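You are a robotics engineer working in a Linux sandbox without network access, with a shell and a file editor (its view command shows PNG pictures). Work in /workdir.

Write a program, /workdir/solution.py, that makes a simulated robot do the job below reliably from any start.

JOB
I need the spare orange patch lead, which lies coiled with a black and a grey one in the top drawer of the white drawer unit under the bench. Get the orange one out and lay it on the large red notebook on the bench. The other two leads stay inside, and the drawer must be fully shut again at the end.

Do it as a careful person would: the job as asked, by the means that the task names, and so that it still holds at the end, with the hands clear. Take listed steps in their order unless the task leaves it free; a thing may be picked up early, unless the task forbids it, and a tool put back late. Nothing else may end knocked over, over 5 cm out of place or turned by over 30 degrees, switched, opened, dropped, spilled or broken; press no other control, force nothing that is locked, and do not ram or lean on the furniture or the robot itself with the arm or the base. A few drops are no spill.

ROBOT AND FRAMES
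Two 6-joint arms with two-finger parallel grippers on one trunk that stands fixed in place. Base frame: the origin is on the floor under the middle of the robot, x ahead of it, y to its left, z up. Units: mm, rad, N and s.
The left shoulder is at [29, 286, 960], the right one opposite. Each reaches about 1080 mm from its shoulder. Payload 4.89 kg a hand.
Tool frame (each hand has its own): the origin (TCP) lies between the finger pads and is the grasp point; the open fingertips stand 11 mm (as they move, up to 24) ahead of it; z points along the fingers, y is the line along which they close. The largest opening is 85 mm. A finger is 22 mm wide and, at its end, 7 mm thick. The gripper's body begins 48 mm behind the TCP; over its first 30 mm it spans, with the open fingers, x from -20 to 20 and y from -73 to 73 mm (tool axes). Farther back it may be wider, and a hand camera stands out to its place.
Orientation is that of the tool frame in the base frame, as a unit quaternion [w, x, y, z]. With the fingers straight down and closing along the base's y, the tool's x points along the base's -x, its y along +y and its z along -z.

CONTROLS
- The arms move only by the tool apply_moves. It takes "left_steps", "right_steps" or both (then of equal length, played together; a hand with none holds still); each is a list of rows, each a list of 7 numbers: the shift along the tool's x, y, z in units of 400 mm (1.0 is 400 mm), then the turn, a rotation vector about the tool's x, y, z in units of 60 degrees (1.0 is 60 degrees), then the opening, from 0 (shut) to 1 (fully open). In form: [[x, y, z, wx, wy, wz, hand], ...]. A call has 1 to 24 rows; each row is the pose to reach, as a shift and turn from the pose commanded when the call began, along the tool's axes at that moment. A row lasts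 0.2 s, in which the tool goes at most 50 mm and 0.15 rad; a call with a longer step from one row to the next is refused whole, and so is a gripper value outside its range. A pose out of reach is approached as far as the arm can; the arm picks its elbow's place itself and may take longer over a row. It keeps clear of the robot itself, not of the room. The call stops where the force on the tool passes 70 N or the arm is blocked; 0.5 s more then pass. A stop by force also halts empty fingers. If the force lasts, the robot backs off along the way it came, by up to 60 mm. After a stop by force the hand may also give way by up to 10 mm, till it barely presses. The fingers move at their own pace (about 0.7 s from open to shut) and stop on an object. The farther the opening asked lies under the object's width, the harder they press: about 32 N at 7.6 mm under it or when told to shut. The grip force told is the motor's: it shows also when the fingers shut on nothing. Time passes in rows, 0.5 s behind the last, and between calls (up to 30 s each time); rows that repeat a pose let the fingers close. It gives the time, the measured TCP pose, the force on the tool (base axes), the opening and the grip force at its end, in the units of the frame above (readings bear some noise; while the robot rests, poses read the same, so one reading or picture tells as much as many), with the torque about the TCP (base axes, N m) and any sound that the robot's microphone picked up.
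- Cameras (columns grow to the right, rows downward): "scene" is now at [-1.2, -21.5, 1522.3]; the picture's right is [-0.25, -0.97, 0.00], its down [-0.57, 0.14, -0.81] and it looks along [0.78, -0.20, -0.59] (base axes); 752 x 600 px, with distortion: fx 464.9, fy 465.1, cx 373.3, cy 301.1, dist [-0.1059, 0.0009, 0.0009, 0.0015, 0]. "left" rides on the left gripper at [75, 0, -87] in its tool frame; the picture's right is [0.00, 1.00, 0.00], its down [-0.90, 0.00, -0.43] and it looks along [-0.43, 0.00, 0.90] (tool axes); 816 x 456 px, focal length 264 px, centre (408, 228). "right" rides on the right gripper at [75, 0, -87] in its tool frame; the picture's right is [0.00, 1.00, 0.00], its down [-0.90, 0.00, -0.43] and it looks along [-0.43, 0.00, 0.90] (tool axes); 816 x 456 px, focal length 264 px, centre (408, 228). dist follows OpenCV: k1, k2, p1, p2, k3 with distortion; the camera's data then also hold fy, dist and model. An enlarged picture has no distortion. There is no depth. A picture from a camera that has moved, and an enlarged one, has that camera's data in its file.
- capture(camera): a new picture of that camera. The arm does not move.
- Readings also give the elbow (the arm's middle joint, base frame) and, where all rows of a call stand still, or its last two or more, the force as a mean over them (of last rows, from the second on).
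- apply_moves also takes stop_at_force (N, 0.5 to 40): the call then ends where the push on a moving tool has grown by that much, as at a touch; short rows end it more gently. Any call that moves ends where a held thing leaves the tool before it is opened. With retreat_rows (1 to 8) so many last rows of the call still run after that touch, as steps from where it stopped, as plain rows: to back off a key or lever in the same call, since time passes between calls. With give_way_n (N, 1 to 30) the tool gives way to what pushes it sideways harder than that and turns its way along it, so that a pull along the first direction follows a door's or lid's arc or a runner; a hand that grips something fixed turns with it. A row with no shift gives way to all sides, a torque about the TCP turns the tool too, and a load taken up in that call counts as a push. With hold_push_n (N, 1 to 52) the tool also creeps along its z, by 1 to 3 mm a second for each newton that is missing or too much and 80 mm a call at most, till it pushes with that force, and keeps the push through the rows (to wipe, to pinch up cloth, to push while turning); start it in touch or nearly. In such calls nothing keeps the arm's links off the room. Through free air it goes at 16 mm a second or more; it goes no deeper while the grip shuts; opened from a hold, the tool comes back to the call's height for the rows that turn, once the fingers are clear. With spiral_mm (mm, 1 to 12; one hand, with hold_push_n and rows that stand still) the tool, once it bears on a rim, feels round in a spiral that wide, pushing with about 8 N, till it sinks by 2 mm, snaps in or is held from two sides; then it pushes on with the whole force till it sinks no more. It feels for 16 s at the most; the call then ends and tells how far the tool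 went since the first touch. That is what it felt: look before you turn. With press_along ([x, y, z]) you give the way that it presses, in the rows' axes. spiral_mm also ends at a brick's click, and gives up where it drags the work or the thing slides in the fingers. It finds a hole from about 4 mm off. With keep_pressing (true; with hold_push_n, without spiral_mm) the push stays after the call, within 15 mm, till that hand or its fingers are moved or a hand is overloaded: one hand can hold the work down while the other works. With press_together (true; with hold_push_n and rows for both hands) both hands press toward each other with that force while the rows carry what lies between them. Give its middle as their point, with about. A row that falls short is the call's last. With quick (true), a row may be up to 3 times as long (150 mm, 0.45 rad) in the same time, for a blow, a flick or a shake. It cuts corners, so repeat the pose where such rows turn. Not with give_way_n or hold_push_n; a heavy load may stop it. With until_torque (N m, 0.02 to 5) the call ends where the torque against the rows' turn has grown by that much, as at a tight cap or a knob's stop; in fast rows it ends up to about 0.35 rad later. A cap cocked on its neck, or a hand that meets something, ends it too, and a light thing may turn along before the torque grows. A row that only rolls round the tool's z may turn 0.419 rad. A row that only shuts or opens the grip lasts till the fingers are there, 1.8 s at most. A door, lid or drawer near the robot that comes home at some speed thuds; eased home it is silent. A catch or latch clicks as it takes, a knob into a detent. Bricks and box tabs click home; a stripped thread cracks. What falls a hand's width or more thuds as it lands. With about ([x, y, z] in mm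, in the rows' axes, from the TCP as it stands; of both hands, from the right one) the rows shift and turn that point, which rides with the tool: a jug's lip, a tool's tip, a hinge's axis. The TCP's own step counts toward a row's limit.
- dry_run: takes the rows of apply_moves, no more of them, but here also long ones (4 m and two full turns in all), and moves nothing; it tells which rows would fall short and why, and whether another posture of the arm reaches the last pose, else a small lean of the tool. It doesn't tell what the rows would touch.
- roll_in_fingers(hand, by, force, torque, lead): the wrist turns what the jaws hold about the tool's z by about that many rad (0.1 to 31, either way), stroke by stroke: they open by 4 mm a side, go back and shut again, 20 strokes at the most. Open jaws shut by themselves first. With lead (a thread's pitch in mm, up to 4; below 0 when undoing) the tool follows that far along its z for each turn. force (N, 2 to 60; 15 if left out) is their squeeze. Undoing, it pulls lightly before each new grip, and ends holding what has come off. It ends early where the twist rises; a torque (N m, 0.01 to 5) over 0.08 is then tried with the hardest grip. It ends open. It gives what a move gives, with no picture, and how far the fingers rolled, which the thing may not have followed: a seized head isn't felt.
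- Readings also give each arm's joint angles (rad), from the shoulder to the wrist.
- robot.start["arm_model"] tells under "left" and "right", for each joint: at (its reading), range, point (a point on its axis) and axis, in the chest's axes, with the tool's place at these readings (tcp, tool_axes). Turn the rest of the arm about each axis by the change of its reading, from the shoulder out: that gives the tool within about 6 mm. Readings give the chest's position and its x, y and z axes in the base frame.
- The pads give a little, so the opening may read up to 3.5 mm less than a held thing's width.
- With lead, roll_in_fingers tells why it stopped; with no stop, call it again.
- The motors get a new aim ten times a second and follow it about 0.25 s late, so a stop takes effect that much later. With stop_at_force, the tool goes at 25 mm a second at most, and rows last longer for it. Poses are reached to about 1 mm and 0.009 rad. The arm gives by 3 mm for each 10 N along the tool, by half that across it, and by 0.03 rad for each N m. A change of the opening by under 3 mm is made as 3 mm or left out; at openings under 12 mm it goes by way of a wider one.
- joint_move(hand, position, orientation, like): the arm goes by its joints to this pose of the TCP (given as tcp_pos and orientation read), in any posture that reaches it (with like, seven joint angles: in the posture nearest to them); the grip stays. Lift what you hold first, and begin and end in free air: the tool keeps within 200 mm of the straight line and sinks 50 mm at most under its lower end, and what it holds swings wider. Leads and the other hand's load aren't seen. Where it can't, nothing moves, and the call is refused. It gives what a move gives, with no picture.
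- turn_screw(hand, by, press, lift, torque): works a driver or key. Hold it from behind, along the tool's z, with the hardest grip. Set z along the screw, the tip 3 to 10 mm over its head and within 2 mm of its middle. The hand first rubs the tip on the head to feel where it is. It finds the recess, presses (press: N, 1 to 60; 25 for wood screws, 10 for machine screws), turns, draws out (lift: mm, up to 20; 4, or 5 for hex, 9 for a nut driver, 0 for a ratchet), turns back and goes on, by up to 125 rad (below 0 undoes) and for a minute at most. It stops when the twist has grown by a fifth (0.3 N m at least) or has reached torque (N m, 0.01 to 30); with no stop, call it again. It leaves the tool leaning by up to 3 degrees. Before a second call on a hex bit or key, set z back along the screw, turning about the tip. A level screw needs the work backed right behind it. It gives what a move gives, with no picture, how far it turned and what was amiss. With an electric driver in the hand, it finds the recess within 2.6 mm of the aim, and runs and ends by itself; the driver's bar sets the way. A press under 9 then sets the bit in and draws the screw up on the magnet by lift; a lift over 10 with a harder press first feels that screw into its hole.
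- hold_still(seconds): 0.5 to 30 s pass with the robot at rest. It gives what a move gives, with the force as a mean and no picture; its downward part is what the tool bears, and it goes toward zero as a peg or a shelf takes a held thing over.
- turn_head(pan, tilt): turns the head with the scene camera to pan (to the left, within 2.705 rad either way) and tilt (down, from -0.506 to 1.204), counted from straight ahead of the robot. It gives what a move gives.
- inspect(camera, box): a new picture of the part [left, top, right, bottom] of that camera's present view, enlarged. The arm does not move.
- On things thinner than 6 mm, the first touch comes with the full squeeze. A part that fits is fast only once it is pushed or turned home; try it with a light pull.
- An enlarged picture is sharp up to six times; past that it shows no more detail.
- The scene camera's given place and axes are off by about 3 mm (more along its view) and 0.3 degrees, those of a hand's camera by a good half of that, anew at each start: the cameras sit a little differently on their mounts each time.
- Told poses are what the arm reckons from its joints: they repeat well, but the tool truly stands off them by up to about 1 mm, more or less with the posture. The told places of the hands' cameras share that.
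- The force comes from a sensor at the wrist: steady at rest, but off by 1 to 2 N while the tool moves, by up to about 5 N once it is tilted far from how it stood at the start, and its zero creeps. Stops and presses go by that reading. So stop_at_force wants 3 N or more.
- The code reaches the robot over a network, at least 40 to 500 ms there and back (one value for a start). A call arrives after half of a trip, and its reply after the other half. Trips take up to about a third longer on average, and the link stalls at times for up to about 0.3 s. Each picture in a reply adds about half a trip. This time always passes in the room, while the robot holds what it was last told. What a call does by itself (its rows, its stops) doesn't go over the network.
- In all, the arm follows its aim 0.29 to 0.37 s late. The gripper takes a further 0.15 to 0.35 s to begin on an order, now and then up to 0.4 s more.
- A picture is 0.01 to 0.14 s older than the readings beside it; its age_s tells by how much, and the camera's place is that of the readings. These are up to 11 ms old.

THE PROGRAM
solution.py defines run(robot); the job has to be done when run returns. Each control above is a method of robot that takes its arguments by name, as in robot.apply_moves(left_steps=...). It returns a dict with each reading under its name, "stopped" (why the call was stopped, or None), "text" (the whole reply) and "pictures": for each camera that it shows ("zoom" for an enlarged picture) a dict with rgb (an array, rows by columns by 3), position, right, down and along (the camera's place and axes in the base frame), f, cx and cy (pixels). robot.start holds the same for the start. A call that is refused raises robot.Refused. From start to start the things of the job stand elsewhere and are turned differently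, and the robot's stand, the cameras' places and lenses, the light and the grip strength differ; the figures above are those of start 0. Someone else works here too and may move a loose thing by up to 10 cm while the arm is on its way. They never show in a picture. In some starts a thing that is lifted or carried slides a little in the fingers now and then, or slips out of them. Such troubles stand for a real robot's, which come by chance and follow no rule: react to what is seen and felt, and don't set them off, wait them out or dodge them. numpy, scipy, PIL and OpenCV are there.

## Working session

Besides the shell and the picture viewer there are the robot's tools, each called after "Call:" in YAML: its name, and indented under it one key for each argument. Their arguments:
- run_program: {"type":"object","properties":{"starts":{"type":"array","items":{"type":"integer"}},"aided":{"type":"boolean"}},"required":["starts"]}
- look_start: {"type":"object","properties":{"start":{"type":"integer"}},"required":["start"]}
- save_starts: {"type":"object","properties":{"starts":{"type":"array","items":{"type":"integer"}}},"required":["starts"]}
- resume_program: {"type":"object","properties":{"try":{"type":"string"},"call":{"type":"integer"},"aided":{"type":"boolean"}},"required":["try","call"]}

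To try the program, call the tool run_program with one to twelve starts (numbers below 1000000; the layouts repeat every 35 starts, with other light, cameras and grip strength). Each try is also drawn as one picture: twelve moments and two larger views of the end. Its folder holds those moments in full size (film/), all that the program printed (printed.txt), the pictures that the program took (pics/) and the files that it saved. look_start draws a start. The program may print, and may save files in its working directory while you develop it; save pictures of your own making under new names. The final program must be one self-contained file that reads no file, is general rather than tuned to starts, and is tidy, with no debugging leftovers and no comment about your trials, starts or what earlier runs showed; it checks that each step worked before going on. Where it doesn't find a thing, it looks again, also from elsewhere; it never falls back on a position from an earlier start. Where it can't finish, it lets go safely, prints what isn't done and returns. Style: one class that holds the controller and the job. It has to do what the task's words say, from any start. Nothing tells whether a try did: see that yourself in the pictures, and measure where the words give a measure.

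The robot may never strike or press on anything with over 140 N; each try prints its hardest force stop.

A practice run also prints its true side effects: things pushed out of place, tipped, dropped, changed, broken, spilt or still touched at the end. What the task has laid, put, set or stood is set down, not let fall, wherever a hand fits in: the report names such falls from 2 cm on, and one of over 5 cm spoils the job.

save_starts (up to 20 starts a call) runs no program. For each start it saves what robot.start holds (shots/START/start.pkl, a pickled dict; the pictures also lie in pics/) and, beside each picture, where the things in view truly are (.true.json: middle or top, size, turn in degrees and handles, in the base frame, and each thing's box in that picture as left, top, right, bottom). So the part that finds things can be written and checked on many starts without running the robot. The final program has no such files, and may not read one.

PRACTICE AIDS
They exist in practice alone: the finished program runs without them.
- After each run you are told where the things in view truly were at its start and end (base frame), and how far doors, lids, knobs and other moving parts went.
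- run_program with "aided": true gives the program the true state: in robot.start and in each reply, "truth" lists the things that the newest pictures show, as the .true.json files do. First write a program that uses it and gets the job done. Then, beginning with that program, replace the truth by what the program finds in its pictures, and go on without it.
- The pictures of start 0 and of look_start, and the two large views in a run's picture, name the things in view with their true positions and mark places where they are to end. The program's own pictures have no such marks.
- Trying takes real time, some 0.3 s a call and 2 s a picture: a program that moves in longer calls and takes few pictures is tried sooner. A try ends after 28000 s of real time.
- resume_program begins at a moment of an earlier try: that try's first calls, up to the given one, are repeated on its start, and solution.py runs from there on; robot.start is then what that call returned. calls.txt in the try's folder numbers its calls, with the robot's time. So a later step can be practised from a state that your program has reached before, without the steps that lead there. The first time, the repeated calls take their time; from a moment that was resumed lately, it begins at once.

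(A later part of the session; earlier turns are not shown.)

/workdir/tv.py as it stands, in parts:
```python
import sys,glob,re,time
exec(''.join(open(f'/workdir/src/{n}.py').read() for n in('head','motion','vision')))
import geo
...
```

```bash
cd /workdir && ls && cat build.sh && wc -l src/*.py && cat src/head.py src/motion.py
```

```text
arm_x.py
base_x.py
build.sh
fake.py
geo.py
kin.py
mont.py
pics
runs
shots
solution.py
src
start0
tb.py
tf.py
tg.py
tm.py
tm2.py
tmp
tn.py
tp.py
tq.py
tt.py
tv.py
tw.py
cd /workdir && cat src/head.py src/motion.py src/vision.py src/job.py > solution.py
   59 src/collect.py
  108 src/head.py
  424 src/job.py
  187 src/motion.py
  246 src/vision.py
 1024 total
"""Takes the orange patch lead out of the top drawer and lays it on the red notebook.

Lengths are in mm. A pose is a point and a matrix whose columns are the tool's axes.
"""
import itertools

import cv2
import numpy as np
from scipy import ndimage
from scipy.optimize import least_squares
from scipy.spatial.transform import Rotation

UP = np.array([0.0, 0.0, 1.0])
LEVEL = np.array([1.0, 1.0, 0.0])
SPINS = Rotation.from_euler("z", np.arange(0, 360, 10), degrees=True).as_matrix()
SPOKES = SPINS[:, :, 0]

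# The robot.
HANDS = ("right", "left")
FULL_GAP = 85.0
FINGERTIP = 23.5
FINGER_WIDTH = 22.0
FINGER_THICKNESS = 7.0
GIVE = 0.2  # mm for each newton
HAND_CAMERA = np.array([75.0, 0.0, -87.0])
HAND_CAMERA_AXES = np.array([[0.0, 1.0, 0.0], [-0.903, 0.0, -0.43], [-0.43, 0.0, 0.903]])
TRUNK = [((-150, -570, 725), (160, 570, 800)), ((-65, -65, 0), (65, 65, 1600))]
LOOKOUT = {"right": np.array([560.0, -400.0, 1130.0]), "left": np.array([560.0, 400.0, 1130.0])}
AHEAD = np.array([900.0, 0.0, 750.0])  # where the search begins: arm's length, table height
HEAD_SWEEP = ((0.0, 0.9), (-0.15, 0.7), (0.0, 1.1), (-0.5, 0.9), (0.5, 0.9))

# The build of the things; the drawer's heights count from its bar.
BENCH_SLAB = 35.0
BENCH_LIP = 15.0
BENCH_FRAME = 95.0
PLINTH = 35.0
BAR_LENGTH = 170.0
BAR_THICKNESS = 12.0
BAR_STANDOFF = 36.0
UNIT_TOP = 85.0
FRONT_TOP = 56.0
FRONT_THICKNESS = 19.0
SIDE_TOP = 44.0
SIDE_INSET = 38.0
SIDE_THICKNESS = 13.0
DRAWER_FLOOR = -26.0
DRAWER_TRAVEL = 470.0
NOTEBOOK_SIZE = np.array([155.0, 210.0])
NOTEBOOK_THICKNESS = 13.0
COIL_RADIUS = 52.5
COIL_OUTSIDE = 60.0
COIL_HEIGHT = 18.0

# The way of working.
MARGIN = 12.0
NARROW_GAP = 38.0
HOVER = 40.0
CARRY = 2 * COIL_OUTSIDE  # so high that a coil which swings down in the fingers stays clear
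HANDLE_DIP = np.radians(45)
NEAREST_HANDLE = 430.0
LEANS = np.radians([0, 14, -14, 28, -28, 42, 55])
ATTEMPTS = 10


def unit(vector):
    return vector / np.linalg.norm(vector, axis=-1, keepdims=True)


def dot(first, second):
    return np.sum(first * second, axis=-1)


def apart(first, second):
    """Distance as seen from above."""
    return np.linalg.norm((first - second)[..., :2], axis=-1)


def turn(vector):
    return Rotation.from_rotvec(vector).as_matrix()


def turn_vector(matrix):
    return Rotation.from_matrix(matrix).as_rotvec()


def frame(z_axis, x_hint):
    """Axes with this z, and with x as near to the hint as it can be."""
    z_axis = unit(z_axis)
    x_axis = unit(x_hint - z_axis * (x_hint @ z_axis))
    return np.column_stack([x_axis, np.cross(z_axis, x_axis), z_axis])


class LeadJob:
    def __init__(self, robot):
        self.robot = robot
        self.state = robot.start
        self.last_picture = dict(robot.start["pictures"])
        self.arms = {hand: self.measure_arm(hand) for hand in HANDS}
        self.aim = {hand: self.pose(hand) for hand in HANDS}
        self.gap = {hand: FULL_GAP for hand in HANDS}
        self.load = {hand: [] for hand in HANDS}
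        self.head = None
        self.axes = np.eye(3)
        self.bench = self.drawer = self.notebook = None
        self.tried_grips = []
        self.drawer_shut = True
        self.lead_laid = False

    # ------------------------------------------------------------------ arm model

    def measure_arm(self, hand):
        model = self.state["arm_model"][hand]
        joints, axes = np.array(model["point"]), np.array(model["axis"])
        return {
            "side": 1 if hand == "right" else -1,
            "shoulder": joints[0] + self.state["chest position"],
            "upper": np.linalg.norm(np.cross(joints[3] - joints[1], axes[1])),
            "fore": np.linalg.norm(np.cross(joints[4] - joints[3], axes[1])),
            "offset": (joints[5] - joints[0]) @ axes[1],
            "crank": (joints[5] - joints[4]) @ axes[1],
            "neck": np.linalg.norm(np.cross(joints[6] - joints[5], axes[6])),
            "tool": abs((model["tcp"] - joints[5]) @ axes[6]),
            "range": np.delete(model["range"], 2, axis=0),
        }

    def posture(self, hand, points, frames):
        """Joint angles and the corners of the arm, from the elbow to the wrist, for each pose."""
        arm = self.arms[hand]
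        side, upper, fore = arm["side"], arm["upper"], arm["fore"]
        tool_x, tool_z = frames[:, :, 0], frames[:, :, 2]
        wrist = points - arm["tool"] * tool_z
        x, y, _ = (wrist - arm["shoulder"]).T
        heading = np.arctan2(y, x) - np.arcsin(np.clip(arm["offset"] / np.hypot(x, y), -1, 1))
        outward = np.column_stack([np.cos(heading), np.sin(heading), 0 * heading])
        across = np.cross(UP, outward)
        neck = unit(np.cross(tool_z, across))
        crank = wrist - arm["neck"] * neck
        cuff = crank - arm["crank"] * across
        out, up = dot(cuff - arm["shoulder"], outward), (cuff - arm["shoulder"])[:, 2]
        bend = np.arccos(np.clip((out**2 + up**2 - upper**2 - fore**2) / (2 * upper * fore), -1, 1))
        dip = np.arctan2(out, up) - np.arctan2(fore * np.sin(bend), upper + fore * np.cos(bend))
        angles = np.column_stack([
            side * heading, dip, bend,
            dip + bend + np.arctan2(neck[:, 2], dot(neck, outward)),
            np.arccos(side * dot(across, tool_z)),
            side * np.arctan2(-dot(np.cross(neck, tool_x), tool_z), -dot(neck, tool_x))])
        elbow = arm["shoulder"] + upper * (np.sin(dip)[:, None] * outward + np.outer(np.cos(dip), UP))
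        return angles, (elbow, cuff, crank, wrist)

    def rooms(self, hand, points, frames, tips=()):
        """For each pose, the room between each part of the arm and each obstacle.

        Tips are further parts, as points in the tool's frame. The first value is minus infinity
        where the pose is out of reach.
        """
        points, frames = np.reshape(points, (-1, 3)), np.reshape(frames, (-1, 3, 3))
        angles, (elbow, cuff, crank, wrist) = self.posture(hand, points, frames)
        tool_z = frames[:, :, 2]
        links = [(elbow, cuff, 9), (cuff + 20 * unit(cuff - crank), crank, 5),
                 (crank + 25 * unit(crank - wrist), wrist, 5),
                 (wrist - 20 * tool_z, points - 90 * tool_z, 7)]
        centres = [centre for start, end, count in links for centre in np.linspace(start, end, count)]
        radii = [48.0] * len(centres)
        hand_parts = [((80, 0, -98), 30), ((0, 40, -60), 18), ((0, -40, -60), 18),
                      ((0, 32, -28), 8), ((0, -32, -28), 8), ((0, 22, 0), 0), ((0, -22, 0), 0)]
        for place, radius in hand_parts + [(tip, 0) for tip in tips]:
            centres.append(points + frames @ np.asarray(place, float))
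            radii.append(radius)
        centres, radii = np.stack(centres, axis=1), np.array(radii)
        least, most = self.arms[hand]["range"].T
        reached = np.all((angles > least + 0.03) & (angles < most - 0.03), axis=1) & (angles[:, 2] > 0.25)
        rooms = [np.where(reached, np.inf, -np.inf)]
        for places, boxes, margin in ((centres, TRUNK, 0), (centres @ self.axes, self.furniture(), MARGIN)):
            for low, high in boxes:
                beyond = np.maximum(low - places, places - high)
                distance = np.linalg.norm(np.maximum(beyond, 0), axis=2) + np.minimum(beyond.max(axis=2), 0)
                rooms.append(distance - radii - margin)
        return np.column_stack(rooms)

    def clearance(self, hand, points, frames):
        return self.rooms(hand, points, frames).min(axis=1)

    # ------------------------------------------------------------------ motion

    def line(self, hand, start, end, step):
        """Poses, one a row, along a straight line, rolled the way round that the wrist allows."""
        swing = turn_vector(start[1].T @ end[1])

        def sample(count):
            parts = np.linspace(0, 1, count + 1)[:, None]
            points, frames = start[0] + parts * (end[0] - start[0]), start[1] @ turn(parts * swing)
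            roll = self.posture(hand, points, frames)[0][:, 5]
            if np.abs(np.unwrap(roll)).max() > np.pi:
                extra = np.linspace(roll[0], roll[-1], count + 1) - roll
                frames = frames @ turn(np.outer(self.arms[hand]["side"] * extra, UP))
            return points, frames

        _, frames = sample(30)
        turning = 30 * np.linalg.norm(turn_vector(frames[:-1].mT @ frames[1:]), axis=1).max()
        count = max(np.linalg.norm(end[0] - start[0]) / step, turning / 0.14, 1)
        return list(zip(*sample(int(np.ceil(count)))))[1:]

    def chain(self, hand, stops, step):
        return [pose for leg in zip(stops, stops[1:]) for pose in self.line(hand, *leg, step)]

    def route(self, hand, start, end, step):
        """Poses on a clear way between two poses, round the bench's edge if need be, or None."""
        ways = [[]]
        if self.bench is not None:
            ways += [[self.backed(end, back)] for back in (110, 170)]
            ways += [[self.backed(start, back), self.backed(start, back, self.bench["top"] + rise),
                      self.backed(end, back, self.bench["top"] + rise), self.backed(end, back)]
                     for rise in (65, 120, 200) for back in (130, 180, 240)]
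        fingertip = np.array([FINGER_WIDTH / 2, self.gap[hand] / 2 + FINGER_THICKNESS, FINGERTIP])
        tips = [fingertip * (x, y, 1) for x in (1, -1) for y in (1, -1)] + self.load[hand]
        at_start, at_end = self.rooms(hand, *zip(start, end), tips) - 2
        wanted = np.minimum(at_start, np.clip(at_end, -MARGIN, 8))
        best, best_room = None, -MARGIN / 2
        for way in ways:
            poses = self.chain(hand, [start, *way, end], step)
            rooms = self.rooms(hand, *zip(*poses), tips)
            if np.all(rooms >= wanted):
                return poses
            if rooms[rooms < wanted].min() > best_room:
                best, best_room = poses, rooms[rooms < wanted].min()
        return best

    def backed(self, pose, back, height=0.0):
        """The pose drawn out from under the bench's edge and raised to at least this height."""
        ahead, left, up = pose[0] @ self.axes
        if up < self.bench["top"]:
            retreat = max(0.0, ahead - (self.bench["edge"] - back))
            ahead, up = ahead - retreat, up + 0.3 * retreat
        return self.axes @ (ahead, left, max(up, height)), pose[1]

    def pose(self, hand):
        orientation = Rotation.from_quat(self.state[f"{hand}_orientation"], scalar_first=True)
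        return np.array(self.state[f"{hand}_tcp_pos"]), orientation.as_matrix()

    def force(self, hand):
        return np.array(self.state[f"{hand}_ft_force"])

    def opening(self, hand):
        return self.state[f"{hand}_opening"]

    def play(self, hand, poses, **options):
        """Takes the hand through the poses; returns why it was stopped, or None."""
        for first in range(0, len(poses), 24):
            batch = poses[first:first + 24]
            origin, axes = self.aim[hand]
            rows = [np.r_[(point - origin) @ axes / 400, turn_vector(axes.T @ to) / (np.pi / 3),
                          self.gap[hand] / FULL_GAP].tolist() for point, to in batch]
            self.state = self.robot.apply_moves(**{f"{hand}_steps": rows}, **options)
            reached, stopped = self.pose(hand), self.state["stopped"]
            point, to = batch[-1]
            if stopped and "as much as was asked" in stopped:
                way = unit(point - origin)
                self.aim[hand] = (origin + way * ((reached[0] - origin) @ way), to)
            else:
                self.aim[hand] = reached if stopped else (point, to)
            if stopped:
                return stopped
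        return None

    def shift(self, hand, offset, step=20.0, **options):
        point, axes = self.aim[hand]
        return self.play(hand, self.line(hand, (point, axes), (point + offset, axes), step), **options)

    def travel(self, hand, point, axes, step=45.0):
        """Goes to a pose by a clear way; if it is stopped, it goes back the way it came."""
        start = self.aim[hand]
        if np.linalg.norm(point - start[0]) < 0.2 and np.allclose(axes, start[1], atol=0.002):
            return
        poses = self.route(hand, start, (point, axes), step)
        if poses is None:
            raise RuntimeError(f"the {hand} arm has no clear way")
        stopped = self.play(hand, poses + poses[-1:])
        if stopped:
            passed = np.argmin([np.linalg.norm(on_way - self.aim[hand][0]) for on_way, _ in poses])
            self.play(hand, self.chain(hand, [self.aim[hand], *poses[:passed][::-1], start], 20))
            raise RuntimeError(stopped)

    def set_gap(self, hand, gap):
        self.gap[hand] = gap
        self.play(hand, [self.aim[hand]] * 2)

    def watch(self, hand, target):
        """Parks the hand beside the work, with the target in view between the open fingers."""
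        axes = frame(target - LOOKOUT[hand], -UP) @ turn((0, 0.2, 0))
        point, now = self.aim[hand]
        if np.linalg.norm(point - LOOKOUT[hand]) > 10 or np.linalg.norm(turn_vector(now.T @ axes)) > 0.1:
            self.travel(hand, LOOKOUT[hand], axes)
        if self.gap[hand] < FULL_GAP:
            self.set_gap(hand, FULL_GAP)
```

```bash
cd /workdir && cat src/vision.py
```

```text
    # ------------------------------------------------------------------ cameras

    @staticmethod
    def lens(picture):
        """A picture's camera axes (as rows), focal lengths, centre and distortion."""
        return (np.array([picture["right"], picture["down"], picture["along"]], float),
                np.array([picture["f"], picture.get("fy", picture["f"])]),
                np.array([picture["cx"], picture["cy"]]),
                np.array(picture.get("dist", np.zeros(5)), float))

    def pixels(self, picture, points):
        axes, focal, centre, (k1, k2, p1, p2, k3) = self.lens(picture)
        seen = (points - picture["position"]) @ axes.T
        x, y = (np.clip(seen[..., i] / np.maximum(seen[..., 2], 1e-3), -9, 9) for i in (0, 1))
        r2 = np.minimum(x * x + y * y, 2.5)
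        gain = 1 + r2 * (k1 + r2 * (k2 + r2 * k3)) + 2 * (p1 * y + p2 * x)
        return centre + focal * np.stack([x * gain + p2 * r2, y * gain + p1 * r2], axis=-1)

    def on_plane(self, picture, pixels, point, normal=UP):
        """Where the rays through these pixels meet a plane."""
        axes, focal, centre, distortion = self.lens(picture)
        flat = cv2.undistortPoints(((pixels - centre) / focal).reshape(-1, 1, 2), np.eye(3), distortion)
        rays = cv2.convertPointsToHomogeneous(flat).reshape(-1, 3) @ axes
        eye = picture["position"]
        return eye + rays * ((point - eye) @ normal / (rays @ normal + 1e-9))[:, None]

    def sample(self, picture, points, image=None):
        """The picture, or an image made from it, read off at a grid of points in the room."""
        image = picture["rgb"] if image is None else image
        return cv2.remap(image, self.pixels(picture, points).astype(np.float32), None,
                         cv2.INTER_LINEAR, borderMode=cv2.BORDER_REPLICATE)

    @staticmethod
    def grid(origin, row_axis, rows, column_axis, columns):
        return origin + rows[:, None, None] * row_axis + columns[None, :, None] * column_axis

    @staticmethod
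    def crossing(sightings):
        """The point nearest to the lines of sight, given as (picture, point); near ones count more."""
        matrix, vector = np.zeros((3, 3)), np.zeros(3)
        for picture, point in sightings:
            sight = point - picture["position"]
            weight = (np.eye(3) - np.outer(unit(sight), unit(sight))) / (sight @ sight + 200**2)
            matrix += weight
            vector += weight @ picture["position"]
        return np.linalg.solve(matrix, vector)

    def capture(self, camera):
        self.last_picture[camera] = self.robot.capture(camera=camera)["pictures"][camera]
        return self.last_picture[camera]

    def close_up(self, camera, target, radius):
        """An enlarged picture of the surroundings of a point."""
        view = dict(self.last_picture[camera])
        if camera in HANDS:
            point, axes = self.pose(camera)
            view["position"] = point + axes @ HAND_CAMERA
            view["right"], view["down"], view["along"] = HAND_CAMERA_AXES @ axes.T
        size = np.array(view["rgb"].shape[1::-1])
        around = self.pixels(view, target + radius * np.vstack([np.eye(3), -np.eye(3)]))
        low, high = np.clip(around.min(axis=0), 0, size), np.clip(around.max(axis=0), 0, size)
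        if min(high - low) < 40:
            return self.capture(camera)
        box = [int(value) for value in (*low, *high)]
        return self.robot.inspect(camera=camera, box=box)["pictures"]["zoom"]

    @staticmethod
    def channels(picture, blur=0.8):
        """Red, green and blue, smoothed and lifted so that ratios stay calm in the dark."""
        return cv2.split(cv2.GaussianBlur(picture["rgb"].astype(np.float32), (0, 0), blur) + 8)

    @staticmethod
    def outlines(picture, mask, least_angle):
        """Outlines of the mask's patches that look large enough and are wholly in the picture."""
        mask = cv2.morphologyEx(mask.astype(np.uint8), cv2.MORPH_OPEN, np.ones((3, 3), np.uint8))
        contours, _ = cv2.findContours(mask, cv2.RETR_LIST, cv2.CHAIN_APPROX_SIMPLE)
        return [contour[:, 0] for contour in contours
                if -cv2.contourArea(contour, True) > (least_angle * picture["f"])**2
                and contour.min() > 1 and np.all(contour < np.array(mask.shape[::-1]) - 2)]

    # ------------------------------------------------------------------ finding the furniture

    def spot_fronts(self, picture):
        """Pale upright rectangles of a drawer unit's size that stand on the floor, the best first."""
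        red, green, blue = self.channels(picture, picture["f"] / 450)
        tint = np.log(red / blue)
        shapes = [self.upright_rectangle(picture, outline)
                  for most_tint in np.arange(0.06, 0.95, 0.07) for least_light in (35, 50, 70, 100)
                  for outline in self.outlines(picture, (tint < most_tint) & (green > least_light), 0.12)]
        fronts = []
        for shape in sorted(shapes, key=lambda shape: -shape["fill"]):
            if (shape["fill"] > 0.85 and 250 < shape["width"] < 650 and 400 < shape["height"] < 800
                    and all(apart(shape["foot"], front["foot"]) > 150 for front in fronts)):
                fronts.append(shape)
        return fronts

    def upright_rectangle(self, picture, outline):
        """Place and size of an outline, taken as an upright panel that ends just over the floor."""
        feet = outline[[np.argmax(outline @ (-1, 1)), np.argmax(outline @ (1, 1))]]
        left, right = self.on_plane(picture, feet, PLINTH * UP)
        axes = frame(UP, np.cross(left - right, UP) + 1e-6)
        flat = ((self.on_plane(picture, outline, left, axes[:, 0]) @ axes)[:, 1:]).astype(np.float32)
        width, height = np.ptp(flat, axis=0)
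        return {"foot": (left + right) / 2, "axes": axes, "width": width, "height": height,
                "fill": cv2.contourArea(flat) / (width * height + 1)}

    def spot_bars(self, picture, front):
        """The middles of the bar handles down the middle of a front, the highest first."""
        inward = front["axes"][:, 0]
        bars = []
        for height in np.arange(front["height"] - 60, 40, -30):
            guess = front["foot"] - BAR_STANDOFF * inward + height * UP
            seen = self.spot_bar(picture, guess, front["axes"], 20)
            if seen is not None:
                seen = self.spot_bar(picture, seen, front["axes"], 50)
            if seen is not None:
                bar = self.along_sight(picture, seen, guess, inward)
                if all(other[2] - bar[2] > 70 for other in bars):
                    bars.append(bar)
        return bars

    def spot_bar(self, picture, guess, axes, reach):
        """A point on the line of sight to the middle of a level bar near the guess, or None."""
        eye, along = picture["position"], axes[:, 1]
        rows, columns = np.arange(-reach - 12, reach + 13.0), np.arange(-135, 136.0)
        points = self.grid(guess, unit(np.cross(guess - eye, along)), rows, along, columns)
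        image = ndimage.median_filter(np.log(self.sample(picture, points) + 10.0), (1, 5, 1))
        steps = np.linalg.norm(ndimage.correlate1d(image, [-1] * 4 + [0] * 5 + [1] * 4, axis=1), axis=2)
        steps = np.sqrt(steps / 4)
        band = np.r_[[-1 / 12] * 6, 0, [1 / 11] * 11, 0, [-1 / 12] * 6]
        ends = ndimage.uniform_filter1d(ndimage.correlate1d(steps, band, axis=0), 5, axis=1)
        streaks = np.abs(ndimage.gaussian_filter(image.mean(axis=2), (0.8, 3), order=(1, 0)))
        streaks = np.cumsum(ndimage.uniform_filter1d(streaks, 13, axis=0), axis=1)
        best, found = 0.14, None
        for half in range(int(0.45 * BAR_LENGTH), int(0.56 * BAR_LENGTH)):
            middles = np.arange(half + 20, len(columns) - half - 20)
            first, last = middles - half, middles + half
            inside = (streaks[:, last] - streaks[:, first]) / (2 * half)
            outside = (streaks[:, last + 20] - streaks[:, last + 6]
                       + streaks[:, first - 6] - streaks[:, first - 20]) / 28
            score = np.cbrt(np.maximum(ends[:, first], 0) * np.maximum(ends[:, last], 0)
                            * np.maximum(inside - outside, 0))[12:-12]
            row, column = np.unravel_index(score.argmax(), score.shape)
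            if score[row, column] > best:
                best, found = score[row, column], points[row + 12, middles[column]]
                self.dbg=(round(float(best),2),2*half)
        return found

    @staticmethod
    def along_sight(picture, seen, point, normal):
        """Seen points, slid along their lines of sight into a plane."""
        eye = picture["position"]
        return eye + (seen - eye) * ((point - eye) @ normal) / ((seen - eye) @ normal[:, None] + 1e-9)

    def level_axes(self, picture, front):
        """The furniture's axes (in, left, up): those in which its long edges are level."""
        def sharpness(axes):
            points = self.grid(front["foot"], UP, np.arange(0, front["height"] + 200, 1.0),
                               axes[:, 1], np.linspace(-0.45, 0.45, 120) * front["width"])
            return np.sum(np.diff(self.sample(picture, points).mean(axis=(1, 2)))**2)

        return max(turn(np.outer(np.arange(-0.12, 0.12, 0.002), UP)) @ front["axes"], key=sharpness)

    def spot_bench_edge(self, picture, bar, top):
        """How far ahead the bench's top begins: the sharpest rise in light above the handle."""
        ahead = np.arange(-200.0, 150.0)
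        points = self.grid(np.r_[bar[:2], top], self.axes[:, 0], ahead,
                           self.axes[:, 1], np.arange(-200.0, 400.0, 4))
        light = np.median(self.sample(picture, points).mean(axis=2), axis=1)
        return bar @ self.axes[:, 0] + ahead[ndimage.gaussian_filter1d(light, 3, order=1).argmax()]

    # ------------------------------------------------------------------ finding the loose things

    def spot_notebook(self, picture, height, slack):
        """The best red rectangle of the notebook's size that lies flat at this height, or None."""
        red, green, blue = self.channels(picture)
        redness = np.log(red * blue / green**2)
        found = []
        for least in np.arange(-0.1, 0.9, 0.05):
            mask = (redness > least) & (red > 1.1 * np.maximum(green, blue))
            for outline in self.outlines(picture, mask, 0.05):
                flat = self.on_plane(picture, outline, height * UP)[:, :2].astype(np.float32)
                centre, size, angle = cv2.minAreaRect(flat)
                misfit = np.abs(np.sort(size) / NOTEBOOK_SIZE - 1).max()
                fill = cv2.contourArea(cv2.convexHull(flat)) / (np.prod(size) + 1)
                if misfit < slack and fill > 0.85:
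                    found.append({"centre": np.r_[centre, height], "size": np.array(size), "fill": fill,
                                  "axes": turn(np.radians(angle) * UP)})
        return max(found, key=lambda notebook: notebook["fill"], default=None)

    def orangeness(self, picture):
        red, green, blue = self.channels(picture, 0.6)
        return np.log(np.minimum(green, 0.85 * red) / blue)

    def darkness(self, picture):
        return -np.log(self.channels(picture, 0.6)[0])

    def spot_rings(self, picture, image, middle, reach, least):
        """Middles of the coil-sized rings in an image, on the level of a point, the plainest first."""
        span = np.arange(-reach, reach, 2.0)
        points = self.grid(middle, self.axes[:, 0], span, self.axes[:, 1], span)
        plan = cv2.GaussianBlur(self.sample(picture, points, image), (0, 0), 1.0)
        crest = cv2.dilate(plan, np.ones((3, 3), np.uint8))
        votes = 0
        for spoke in SPOKES[:, :2]:
            on, inside, outside = (
                np.roll(layer, np.round(-spoke * (COIL_RADIUS + off) / 2).astype(int), axis=(0, 1))
                for layer, off in ((crest, 0), (plan, -24), (plan, 22)))
            votes += np.clip((on - np.maximum(inside, outside) - 0.1) / 0.2, 0, 1) / len(SPOKES)
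        votes = cv2.GaussianBlur(votes, (0, 0), 1.5)
        peaks = (votes == ndimage.maximum_filter(votes, 41)) & (votes > least)
        self.dbg = np.sort(votes[votes == ndimage.maximum_filter(votes, 41)])[::-1][:4]
        return list(points[peaks][np.argsort(-votes[peaks])])

    def ring_marks(self, picture, centre, normal):
        """Points on the middle of the orange wall, all round a ring that is roughly known."""
        radii = COIL_RADIUS + np.arange(-30.0, 31.0)
        spokes = SPOKES @ frame(normal, SPOKES[0]).T
        cuts = self.sample(picture, centre + radii[:, None] * spokes[:, None], self.orangeness(picture))
        cuts = cuts - np.maximum(cuts[:, :8].min(axis=1), cuts[:, -8:].min(axis=1))[:, None]
        peaks = cuts.max(axis=1)
        wall = cuts > 0.45 * peaks[:, None]
        widths = wall.sum(axis=1)
        plain = (widths >= 6) & (widths <= 36) & (peaks > max(0.55 * np.percentile(peaks, 80), 0.25))
        return centre + spokes[plain] * (wall[plain] @ radii / widths[plain])[:, None]

    def fit_ring(self, pictures, centre, normal):
        """Middle and axis of the orange coil from several views, and how many rings' worth of marks fit."""
        def misses(ring):
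            middle, axis = ring[:3], unit(np.r_[ring[3:], 1])
            marks = np.vstack([self.along_sight(*sighting, middle, axis) for sighting in sightings])
            return np.linalg.norm(marks - middle, axis=1) - COIL_RADIUS

        def cost(ring):
            return np.r_[weights * np.arctan(misses(ring) / 4), ring[3:], 0.01 * (ring[:3] - centre)]

        ring = np.r_[centre, normal[:2] / normal[2]]
        for _ in range(3):
            sightings = [(picture, self.ring_marks(picture, ring[:3], np.r_[ring[3:], 1]))
                         for picture in pictures]
            weights = np.hstack([300 / (np.linalg.norm(seen - picture["position"], axis=1) + 150)
                                 for picture, seen in sightings])
            ring = least_squares(cost, ring, x_scale=[1, 1, 1, 0.02, 0.02]).x
        return {"centre": ring[:3], "normal": unit(np.r_[ring[3:], 1]),
                "support": np.sum(np.abs(misses(ring)) < 6) / len(SPOKES)}
```

```bash
cd /workdir && cat src/job.py | head -c 29000
```

```text
    # ------------------------------------------------------------------ looking

    def look_around(self):
        """Pictures from the head, turned a new way for each."""
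        for pan, tilt in HEAD_SWEEP:
            if self.head != (pan, tilt):
                self.state = self.robot.turn_head(pan=pan, tilt=tilt)
                self.head = (pan, tilt)
            yield self.capture("scene")

    def views(self, target, radius, busy=None):
        """Close-ups of a place from the head and from each hand that isn't busy."""
        free = [hand for hand in HANDS if hand != busy]
        for hand in free:
            self.watch(hand, target)
        return [self.close_up(camera, target, radius) for camera in ("scene", *free)]

    def park(self):
        for hand in HANDS:
            if np.linalg.norm(self.aim[hand][0] - LOOKOUT[hand]) > 10:
                self.watch(hand, AHEAD if self.notebook is None else self.notebook["centre"])

    def find_notebook(self):
        guess = AHEAD if self.notebook is None else self.notebook["centre"]
        for picture in self.look_around():
            rough = self.spot_notebook(picture, guess[2], 0.25)
            views = self.views(guess, 350) if rough is None else self.views(rough["centre"], 190)
            seen = [(view, self.spot_notebook(view, guess[2], 0.2)) for view in views]
            seen = sorted((pair for pair in seen if pair[1]), key=lambda pair: -pair[1]["fill"])
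            for group in (*itertools.combinations(seen, 3), *itertools.combinations(seen, 2)):
                sightings = [(view, notebook["centre"]) for view, notebook in group]
                centre = self.crossing(sightings)
                spread = max(apart(self.along_sight(*sighting, centre, UP), centre) for sighting in sightings)
                self.log("notebook", centre, group[0][1]["size"], len(group), spread, rough is None)
                if spread < 20 and (self.notebook is None or abs(centre[2] - guess[2]) < 12):
                    self.notebook = group[0][1] | {"centre": centre}
                    return
        raise RuntimeError("the red notebook is not in sight")

    def follow_notebook(self, busy):
        """Tells whether the notebook has been moved, and notes where to; the busy arm may hide a part."""
        centre = self.notebook["centre"]
        seen = [self.spot_notebook(view, centre[2], 0.15) for view in self.views(centre, 260, busy)]
        nearest = min(filter(None, seen), key=lambda notebook: apart(notebook["centre"], centre), default=None)
        self.log("follow", *[n and (n["centre"] - centre)[:2] for n in seen])
        moved = nearest is not None and apart(nearest["centre"], centre) > 18
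        if moved:
            self.notebook = nearest
        return moved

    def find_furniture(self):
        for picture in self.look_around():
            for rough in self.spot_fronts(picture):
                view = self.close_up("scene", rough["foot"] + 0.65 * rough["height"] * UP, 400)
                front = (self.spot_fronts(view) or [rough])[0]
                front["axes"] = self.level_axes(view, front)
                bars = self.spot_bars(view, front)
                if len(bars) >= 2 and bars[0][2] > front["height"] - 100:
                    self.axes = front["axes"]
                    top = self.notebook["centre"][2] - NOTEBOOK_THICKNESS / 2
                    self.bench = {"top": top, "edge": self.spot_bench_edge(picture, bars[0], top)}
                    self.drawer = {"bar": bars[0], "width": front["width"], "out": 0.0,
                                   "hand": "right" if bars[0][1] < 50 else "left"}
                    self.log("unit", bars[0], len(bars), front["width"], front["height"], np.degrees(self.axes[1, 0]), *self.bench.values(), self.head)
                    return
        raise RuntimeError("the drawer unit is not in sight")

    def furniture(self):
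        """Boxes, in the furniture's axes, that the arms keep clear of."""
        if self.bench is None:
            return []
        far, edge, top = 3000.0, self.bench["edge"], self.bench["top"]
        half, out = self.drawer["width"] / 2, self.drawer["out"]
        lid = ((0, -half, FRONT_TOP), (far, half, UNIT_TOP))
        front = ((-out, -half, -far), (FRONT_THICKNESS - out, half, FRONT_TOP))
        floor = ((-out, -half, -far), (far, half, DRAWER_FLOOR))
        sides = [((-out, left, -far), (far, left + SIDE_THICKNESS, SIDE_TOP))
                 for left in (SIDE_INSET - half, half - SIDE_INSET - SIDE_THICKNESS)]
        face = self.drawer["bar"] @ self.axes + (BAR_STANDOFF, 0, 0)
        return [((edge, -far, top - BENCH_SLAB), (far, far, top)),
                ((edge + BENCH_LIP, -far, top - BENCH_FRAME), (far, far, top)),
                *(face + np.array([lid, front, floor, *sides]))]

    def find_lead(self):
        """The orange coil, be it on the bench or in the drawer, and the other coils near it."""
        levels = [self.notebook["centre"] + COIL_HEIGHT / 2 * UP,
                  self.drawer["bar"] - 150 * self.axes[:, 0] + (DRAWER_FLOOR + COIL_HEIGHT / 2) * UP]
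        spotted = ((rough, 120) for picture in self.look_around() for level in levels
                   for rough in self.spot_rings(picture, self.orangeness(picture), level, 300, 0.55)[:1])
        for guess, reach in itertools.chain(spotted, ((level, 300) for level in levels)):
            lead = self.measure_lead(guess, reach=reach)
            if lead is not None:
                view = self.close_up("scene", lead["centre"], 260)
                rings = self.spot_rings(view, self.darkness(view), lead["centre"], 260, 0.7)
                self.log("others", *[ring[:2] for ring in rings])
                return lead | {"others": [ring for ring in rings if apart(ring, lead["centre"]) > 40]}
        raise RuntimeError("the orange lead is not in sight")

    def measure_lead(self, guess, normal=UP, busy=None, reach=120):
        """The orange coil near the guess as all cameras see it, or None if they don't agree on one."""
        views = self.views(guess, reach, busy) + ([self.capture(busy)] if busy else [])
        fits = [self.fit_ring(views, guess, normal)] if busy else []
        fits += [self.fit_ring(views, rough, UP) for view in views
                 for rough in self.spot_rings(view, self.orangeness(view), guess, reach, 0.4)[:1]]
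        lead = max(fits, key=lambda fit: fit["support"], default=None)
        self.log("lead", lead and lead["centre"], lead and lead["normal"][:2] * 57, [round(float(f["support"]), 2) for f in fits])
        return lead if lead and lead["support"] > 0.6 else None

    # ------------------------------------------------------------------ the drawer

    def handle(self):
        return self.drawer["bar"] - self.drawer["out"] * self.axes[:, 0]

    def handle_axes(self, dip=HANDLE_DIP, swing=-0.26):
        """Tool axes that point down at the drawer's front, with the jaws across the bar."""
        inward, left, _ = self.axes.T
        side = self.arms[self.drawer["hand"]]["side"]
        return frame(np.cos(dip) * inward - np.sin(dip) * UP, -side * left) @ turn((0, swing, 0))

    def sight_handle(self, dip):
        """Looks at the shut drawer's bar from this angle; gives the picture and the point seen."""
        hand, bar, axes = self.drawer["hand"], self.drawer["bar"], self.handle_axes(swing=0.17)
        eye = bar - 290 * self.handle_axes(dip, 0)[:, 2]
        self.travel(hand, eye - axes @ HAND_CAMERA, axes)
        if self.gap[hand] < FULL_GAP:
            self.set_gap(hand, FULL_GAP)
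        picture = self.close_up(hand, bar, 150)
        return picture, self.spot_bar(picture, bar, self.axes, 40)

    def measure_handle(self):
        """Fixes the shut drawer's bar by lines of sight from above and from in front."""
        for dips in np.radians([(45, 8), (40, 0), (34, 4)]):
            sightings = [self.sight_handle(dip) for dip in dips]
            if any(seen is None for _, seen in sightings):
                continue
            correction = self.crossing(sightings) - self.drawer["bar"]
            if np.linalg.norm(correction) < 60:
                self.bench["edge"] += min(0.0, correction @ self.axes[:, 0])
                self.drawer["bar"] = self.drawer["bar"] + correction
                self.log("bar", self.drawer["bar"], self.dbg)
                return
        raise RuntimeError("the top drawer's handle is not in sight")

    def note_opening(self, picture, seen):
        """Takes from a sighting of its bar how far the drawer stands out."""
        if seen is not None:
            bar = self.along_sight(picture, seen, self.drawer["bar"], UP)
            self.drawer["out"] = max((self.drawer["bar"] - bar) @ self.axes[:, 0], 0.0)
        self.log("opening", self.drawer["out"], seen is not None and self.dbg)

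    def look_for_handle(self):
        hand = self.drawer["hand"]
        self.watch(hand, self.handle())
        picture = self.close_up(hand, self.handle(), 220)
        self.note_opening(picture, self.spot_bar(picture, self.handle(), self.axes, 90))

    def way_to_handle(self):
        """Poses that lead up to the bar. Near the trunk the hand comes down steeply, then tips back."""
        axes, steep = self.handle_axes(), self.handle_axes(HANDLE_DIP + 0.45)
        before = self.handle() - 35 * axes[:, 2]
        way = [(before + self.axes @ (6, 0, rise), steep) for rise in (90, 0) if self.drawer["out"] > 250]
        return way + [(before, axes)]

    def holds_handle(self):
        return abs(self.opening(self.drawer["hand"]) - BAR_THICKNESS) < 4

    def grip_handle(self):
        """Shuts the fingers on the bar and eases the strain; tells whether they hold it."""
        hand = self.drawer["hand"]
        self.gap[hand] = NARROW_GAP
        for pose, step in zip(self.way_to_handle(), (30, 15, 15)):
            self.travel(hand, *pose, step)
        free = self.force(hand)
        self.shift(hand, self.handle() - self.aim[hand][0], 5, stop_at_force=8)
        if np.linalg.norm(self.handle() - self.aim[hand][0]) < 10:
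            self.set_gap(hand, 0.0)
        self.log("handle", self.opening(hand), self.force(hand) - free)
        if self.holds_handle():
            self.shift(hand, GIVE * (self.force(hand) - free) * UP)
        return self.holds_handle()

    def release_handle(self):
        hand = self.drawer["hand"]
        self.set_gap(hand, NARROW_GAP)
        for pose in reversed(self.way_to_handle()):
            self.travel(hand, *pose, 20)

    def slide_drawer(self, out, step, **options):
        """Slides the held drawer till it stands so far out; tells whether it got there."""
        hand, inward = self.drawer["hand"], self.axes[:, 0]
        stopped = self.shift(hand, (self.drawer["out"] - out) * inward, step, **options)
        self.drawer["out"] = (self.drawer["bar"] - self.aim[hand][0]) @ inward
        self.log("slide", self.drawer["out"], self.force(hand), self.opening(hand), stopped and stopped[30:70])
        return not stopped

    def open_drawer(self):
        wide = min(DRAWER_TRAVEL, self.drawer["bar"][0] - NEAREST_HANDLE)
        for _ in range(3):
            if self.grip_handle():
                self.drawer_shut = False
                if (self.slide_drawer(min(self.drawer["out"] + 30, wide - 45), 5, stop_at_force=30)
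                        and self.slide_drawer(wide - 45, 18)):
                    self.slide_drawer(wide, 4, stop_at_force=12)
            opened = self.holds_handle() and self.drawer["out"] > wide - 50
            self.release_handle()
            if opened:
                return
            if self.drawer_shut:
                self.measure_handle()
            elif self.drawer["out"] > 15:
                self.look_for_handle()
        raise RuntimeError("the drawer does not open")

    def shut_drawer(self):
        for _ in range(4):
            if self.drawer["out"] > 30:
                self.look_for_handle()
            if self.grip_handle():
                if self.drawer["out"] < 50 or (self.slide_drawer(self.drawer["out"] - 20, 5, stop_at_force=25)
                                               and self.slide_drawer(25, 18)):
                    self.slide_drawer(-20, 2, stop_at_force=14)
            self.release_handle()
            if self.drawer["out"] <= 30:
                self.note_opening(*self.sight_handle(HANDLE_DIP))
            if self.drawer["out"] < 3.5:
                self.drawer_shut = True
                return
        raise RuntimeError("the drawer does not shut")

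    # ------------------------------------------------------------------ the lead

    def layings(self, hand, offset, axes):
        """Poses that hold a coil, gripped so, over the notebook or short of it, with rolls and costs."""
        middle = self.notebook["centre"] + (COIL_HEIGHT / 2 + CARRY) * UP
        homeward = unit((self.arms[hand]["shoulder"] - middle) * LEVEL)
        short = np.repeat([0, 6, 12, 18, 26, 36, 50, 70, 100, 140], len(SPINS))
        spins = np.resize(SPINS, (len(short), 3, 3))
        centres = middle + np.outer(short, homeward)
        points, frames = centres + spins @ offset, spins @ axes
        angles = self.posture(hand, points, frames)[0]
        stretch = np.maximum(0.7 - angles[:, 2], 0)
        costs = short + 10 * stretch + 0.03 * (points - centres) @ self.axes[:, 0]
        possible = ((centres @ self.axes[:, 0] > self.bench["edge"] + 40) | (short == 0)) \
            & (self.clearance(hand, points, frames) >= 0) \
            & np.isfinite(self.clearance(hand, points - CARRY * UP, frames))
        return points, frames, angles[:, 5], np.where(possible, costs, np.inf)

    @staticmethod
    def twist_cost(twists):
        return np.where(np.abs(twists) < 2.6, twists**2, np.inf)

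    @staticmethod
    def grip_point(lead, offset):
        """Where the TCP goes on a coil that may lie tilted, given its offset on a level one."""
        return lead["centre"] + offset * LEVEL @ turn(np.cross(lead["normal"], UP)) + offset * UP

    def plan_grip(self, lead):
        """The hand, the TCP's offset from the coil's middle and the tool's axes of the best grip.

        The fingers straddle the coil's wall, where it lies low and no other coil is near. The tool
        leans along the wall if the furniture is in the way or the notebook would be out of reach.
        """
        plans = []
        for hand, lean, side in itertools.product(HANDS, LEANS, (1, -1)):
            axes = frame(np.array([np.sin(lean), 0, -np.cos(lean)]), SPOKES[0])
            height = FINGERTIP * np.cos(lean) + FINGER_WIDTH / 2 * abs(np.sin(lean)) - COIL_HEIGHT / 2
            offset = np.array([-0.6 * FINGERTIP * np.sin(lean), side * COIL_RADIUS, height])
            offsets, frames = SPINS @ offset, SPINS @ axes
            points = self.grip_point(lead, offsets)
            room = np.minimum(*(self.clearance(hand, points + rise * UP, frames) for rise in (0, HOVER)))
            room[np.isinf(self.clearance(hand, points + (CARRY + 20) * UP, frames))] = -np.inf
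            costs = 30 * lean**2 + max(5 * lean, -25 * lean) + np.interp(room, (-8, 0, 10), (150, 8, 0), np.inf)
            costs += np.maximum(points[:, 2] - points[:, 2].min() - 8, 0)
            outer_fingers = points + 0.6 * NARROW_GAP * unit(offsets * LEVEL)
            for other in lead["others"]:
                costs += np.interp(apart(outer_fingers, other) - COIL_OUTSIDE, (10, 20, 40), (200, 10, 0))
            for tried in self.tried_grips:
                costs += np.interp(np.linalg.norm(points - tried, axis=1), (0, 30), (6, 0))
            _, _, rolls, laying_costs = self.layings(hand, offset, axes)
            twists = self.posture(hand, points, frames)[0][:, 5, None] - rolls
            costs += (laying_costs + self.twist_cost(twists)).min(axis=1)
            plans.append((costs.min(), hand, offsets[costs.argmin()], frames[costs.argmin()]))
        cost, *plan = min(plans, key=lambda plan: plan[0])
        if not np.isfinite(cost):
            raise RuntimeError("the orange lead is out of reach")
        self.log("plan", cost, plan[0], plan[1], "lean", np.degrees(np.arcsin(plan[2][2, 0])))
        return plan

    def touch_down(self, hand, depth, force):
        """Lowers the hand till it touches, about so far down; gives how much deeper that was."""
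        point, axes = self.aim[hand]
        depths = np.r_[np.arange(5, depth - 12, 5), depth + np.arange(-12, 16, 2), np.arange(depth + 16, 450, 3)]
        poses = [(point - down * UP, axes) for down in depths]
        clear = np.logical_and.accumulate(self.clearance(hand, *zip(*poses)) > -MARGIN)
        self.play(hand, poses[:clear.sum()], stop_at_force=force)
        self.log("touch", point[2] - self.aim[hand][0][2] - depth, self.pose(hand)[0], self.force(hand))
        return point[2] - self.aim[hand][0][2] - depth

    def holds_lead(self, hand):
        return self.gap[hand] == 0 and 3 < self.opening(hand) < 32

    def pick_lead(self, lead, hand, offset, axes):
        """Grips and lifts the coil; gives its middle in the tool's frame."""
        self.gap[hand] = NARROW_GAP
        self.tried_grips.append(self.grip_point(lead, offset))
        self.travel(hand, self.tried_grips[-1] + HOVER * UP, axes)
        seen = self.measure_lead(lead["centre"], lead["normal"], hand)
        if seen is None or apart(seen["centre"], lead["centre"]) > 12:
            raise RuntimeError("the orange lead is no longer where it was")
        self.shift(hand, (seen["centre"] - lead["centre"]) * LEVEL)
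        if self.touch_down(hand, HOVER, 4) < -10:
            raise RuntimeError("the fingers came down on something")
        self.shift(hand, UP)
        self.set_gap(hand, 0.0)
        self.log("grip", self.opening(hand), self.force(hand))
        if not self.holds_lead(hand) or self.shift(hand, HOVER * UP, 8):
            raise RuntimeError("the orange lead did not come up with the fingers")
        lifted = self.measure_lead(seen["centre"] + HOVER * UP, seen["normal"], hand)
        point = self.aim[hand][0]
        self.log("hold", lifted and lifted["centre"] - point + offset, self.opening(hand))
        if lifted is None or (point - offset - lifted["centre"])[2] > 14:
            raise RuntimeError("the orange lead has slid in the fingers")
        rim = lifted["centre"] + COIL_OUTSIDE * SPOKES[::3] - COIL_HEIGHT / 2 * UP
        self.load[hand] = list((rim - point) @ axes)
        return ((lifted["centre"] - point) * LEVEL - offset * UP) @ axes

    def over_notebook(self, hand, held):
        """The pose that holds the coil over its place."""
        point, axes = self.aim[hand]
        points, frames, rolls, costs = self.layings(hand, -axes @ held, axes)
        costs += self.twist_cost(self.posture(hand, point[None], axes[None])[0][0, 5] - rolls)
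        if not np.isfinite(costs.min()):
            raise RuntimeError("the notebook is out of reach")
        self.log("lay", costs.min(), points[costs.argmin()])
        return points[costs.argmin()], frames[costs.argmin()]

    def carry_lead(self, hand, held):
        """Brings the coil over the notebook, following that if it has been moved, and lowers it."""
        self.travel(hand, *self.backed(self.aim[hand], 150, self.over_notebook(hand, held)[0][2]), 25)
        for _ in range(3):
            if self.holds_lead(hand):
                self.travel(hand, *self.over_notebook(hand, held), 25)
            if not (self.holds_lead(hand) and self.follow_notebook(hand)):
                break
        self.lower_lead(hand, CARRY)
        if not self.holds_lead(hand):
            raise RuntimeError("the orange lead slipped out of the fingers")

    def lower_lead(self, hand, depth):
        """Lowers a held coil till it rests. One that droops touches early, and is then pressed level."""
        for force in (7, 18):
            if self.holds_lead(hand) and depth > 15:
                depth = -self.touch_down(hand, depth, force)

    def let_go(self, hand):
        """Opens the fingers and rises clear."""
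        self.load[hand] = []
        self.set_gap(hand, NARROW_GAP)
        point, axes = self.aim[hand]
        if self.clearance(hand, point + HOVER * UP, axes)[0] > -MARGIN:
            self.shift(hand, HOVER * UP, 12)

    def overhang(self, lead):
        """How far the coil stands out over the notebook's edge."""
        offset = (lead["centre"] - self.notebook["centre"]) @ self.notebook["axes"]
        if not 0 < offset[2] < 30:
            return np.inf
        return np.max(np.abs(offset[:2]) + COIL_OUTSIDE - self.notebook["size"] / 2)

    def move_lead(self):
        """Lays the orange lead on the notebook from wherever it is, till it is seen to lie there."""
        set_down, self.lead_laid, layings = self.lead_laid, False, 0
        for attempts_left in range(ATTEMPTS, -1, -1):
            self.park()
            self.find_notebook()
            lead = self.find_lead()
            self.log("overhang", self.overhang(lead))
            self.lead_laid = set_down and self.overhang(lead) < (8 if layings < 3 else COIL_OUTSIDE / 2)
            if self.lead_laid or not attempts_left:
                return
            hand, offset, axes = self.plan_grip(lead)
            try:
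                self.carry_lead(hand, self.pick_lead(lead, hand, offset, axes))
                set_down, layings = True, layings + 1
            except (RuntimeError, self.robot.Refused) as trouble:
                print(f"Trying again: {trouble}.")
                set_down = False
                self.lower_lead(hand, HOVER)
            self.let_go(hand)

    # ------------------------------------------------------------------ the job

    def log(self, *what):
        np.set_printoptions(suppress=True, precision=1, linewidth=200)
        print("%.0f" % self.state["t"], *[round(float(w), 1) if isinstance(w, (float, np.floating)) else w for w in what], file=open("log.txt", "a"))

    def attempt(self, *steps):
        """Takes the steps in their order, up to one that fails."""
        try:
            for step in steps:
                step()
        except (RuntimeError, self.robot.Refused) as trouble:
            print(f"Stopped: {trouble}.")

    def run(self):
        self.attempt(self.park, self.find_notebook, self.find_furniture, self.measure_handle,
                     self.open_drawer, self.move_lead)
        if not self.drawer_shut:
            self.attempt(self.shut_drawer)
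        if self.drawer is not None and self.gap[self.drawer["hand"]] == 0:
            self.attempt(self.release_handle)
        if self.lead_laid:
            self.attempt(self.move_lead)
        self.attempt(self.park)
        if not self.lead_laid:
            print("Not done: the orange lead is not seen on the red notebook.")
        if not self.drawer_shut:
            print("Not done: the top drawer is not fully shut.")
        if self.lead_laid and self.drawer_shut:
            print("Done: the orange lead lies on the red notebook and the drawer is shut.")


def run(robot):
    LeadJob(robot).run()
```

```bash
cd /workdir && cp -r src src_bak_ctx2 && cat > final.py <<'EOF'
import re
text = "".join(open(f"src/{n}.py").read() for n in ("head", "motion", "vision", "job"))
text = re.sub(r"    def log\(self, \*what\):\n.*\n.*\n\n", "", text)
text = "".join(l for l in text.splitlines(True) if not re.match(r"\s*self\.(log\(|dbg)", l))
open("solution.py", "w").write(text)
EOF
python final.py && python -m py_compile solution.py && awk 'length>108 {print FILENAME": "FNR": "length": "$0}' solution.py; wc solution.py; grep -n "log(\|dbg" solution.py | grep -v "np.log"; python -m pyflakes solution.py 2>&1 | head; python - <<'EOF'
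import re
t=open('/workdir/solution.py').read()
for n in re.findall(r"^([A-Z_]+) =", t, re.M)+re.findall(r"def (\w+)\(", t):
    c=len(re.findall(r"\b"+n+r"\b", t))
    if c<2: print("unused", n)
EOF
```

```text
solution.py: 572: 110:                 spread = max(apart(self.along_sight(*sighting, centre, UP), centre) for sighting in sightings)
solution.py: 582: 111:         nearest = min(filter(None, seen), key=lambda notebook: apart(notebook["centre"], centre), default=None)
solution.py: 749: 110:                 if self.drawer["out"] < 50 or (self.slide_drawer(self.drawer["out"] - 20, 5, stop_at_force=25)
solution.py: 802: 112:             costs = 30 * lean**2 + max(5 * lean, -25 * lean) + np.interp(room, (-8, 0, 10), (150, 8, 0), np.inf)
solution.py: 821: 113:         depths = np.r_[np.arange(5, depth - 12, 5), depth + np.arange(-12, 16, 2), np.arange(depth + 16, 450, 3)]
  944  5476 48843 solution.py
python3.13: No module named pyflakes
unused __init__
```

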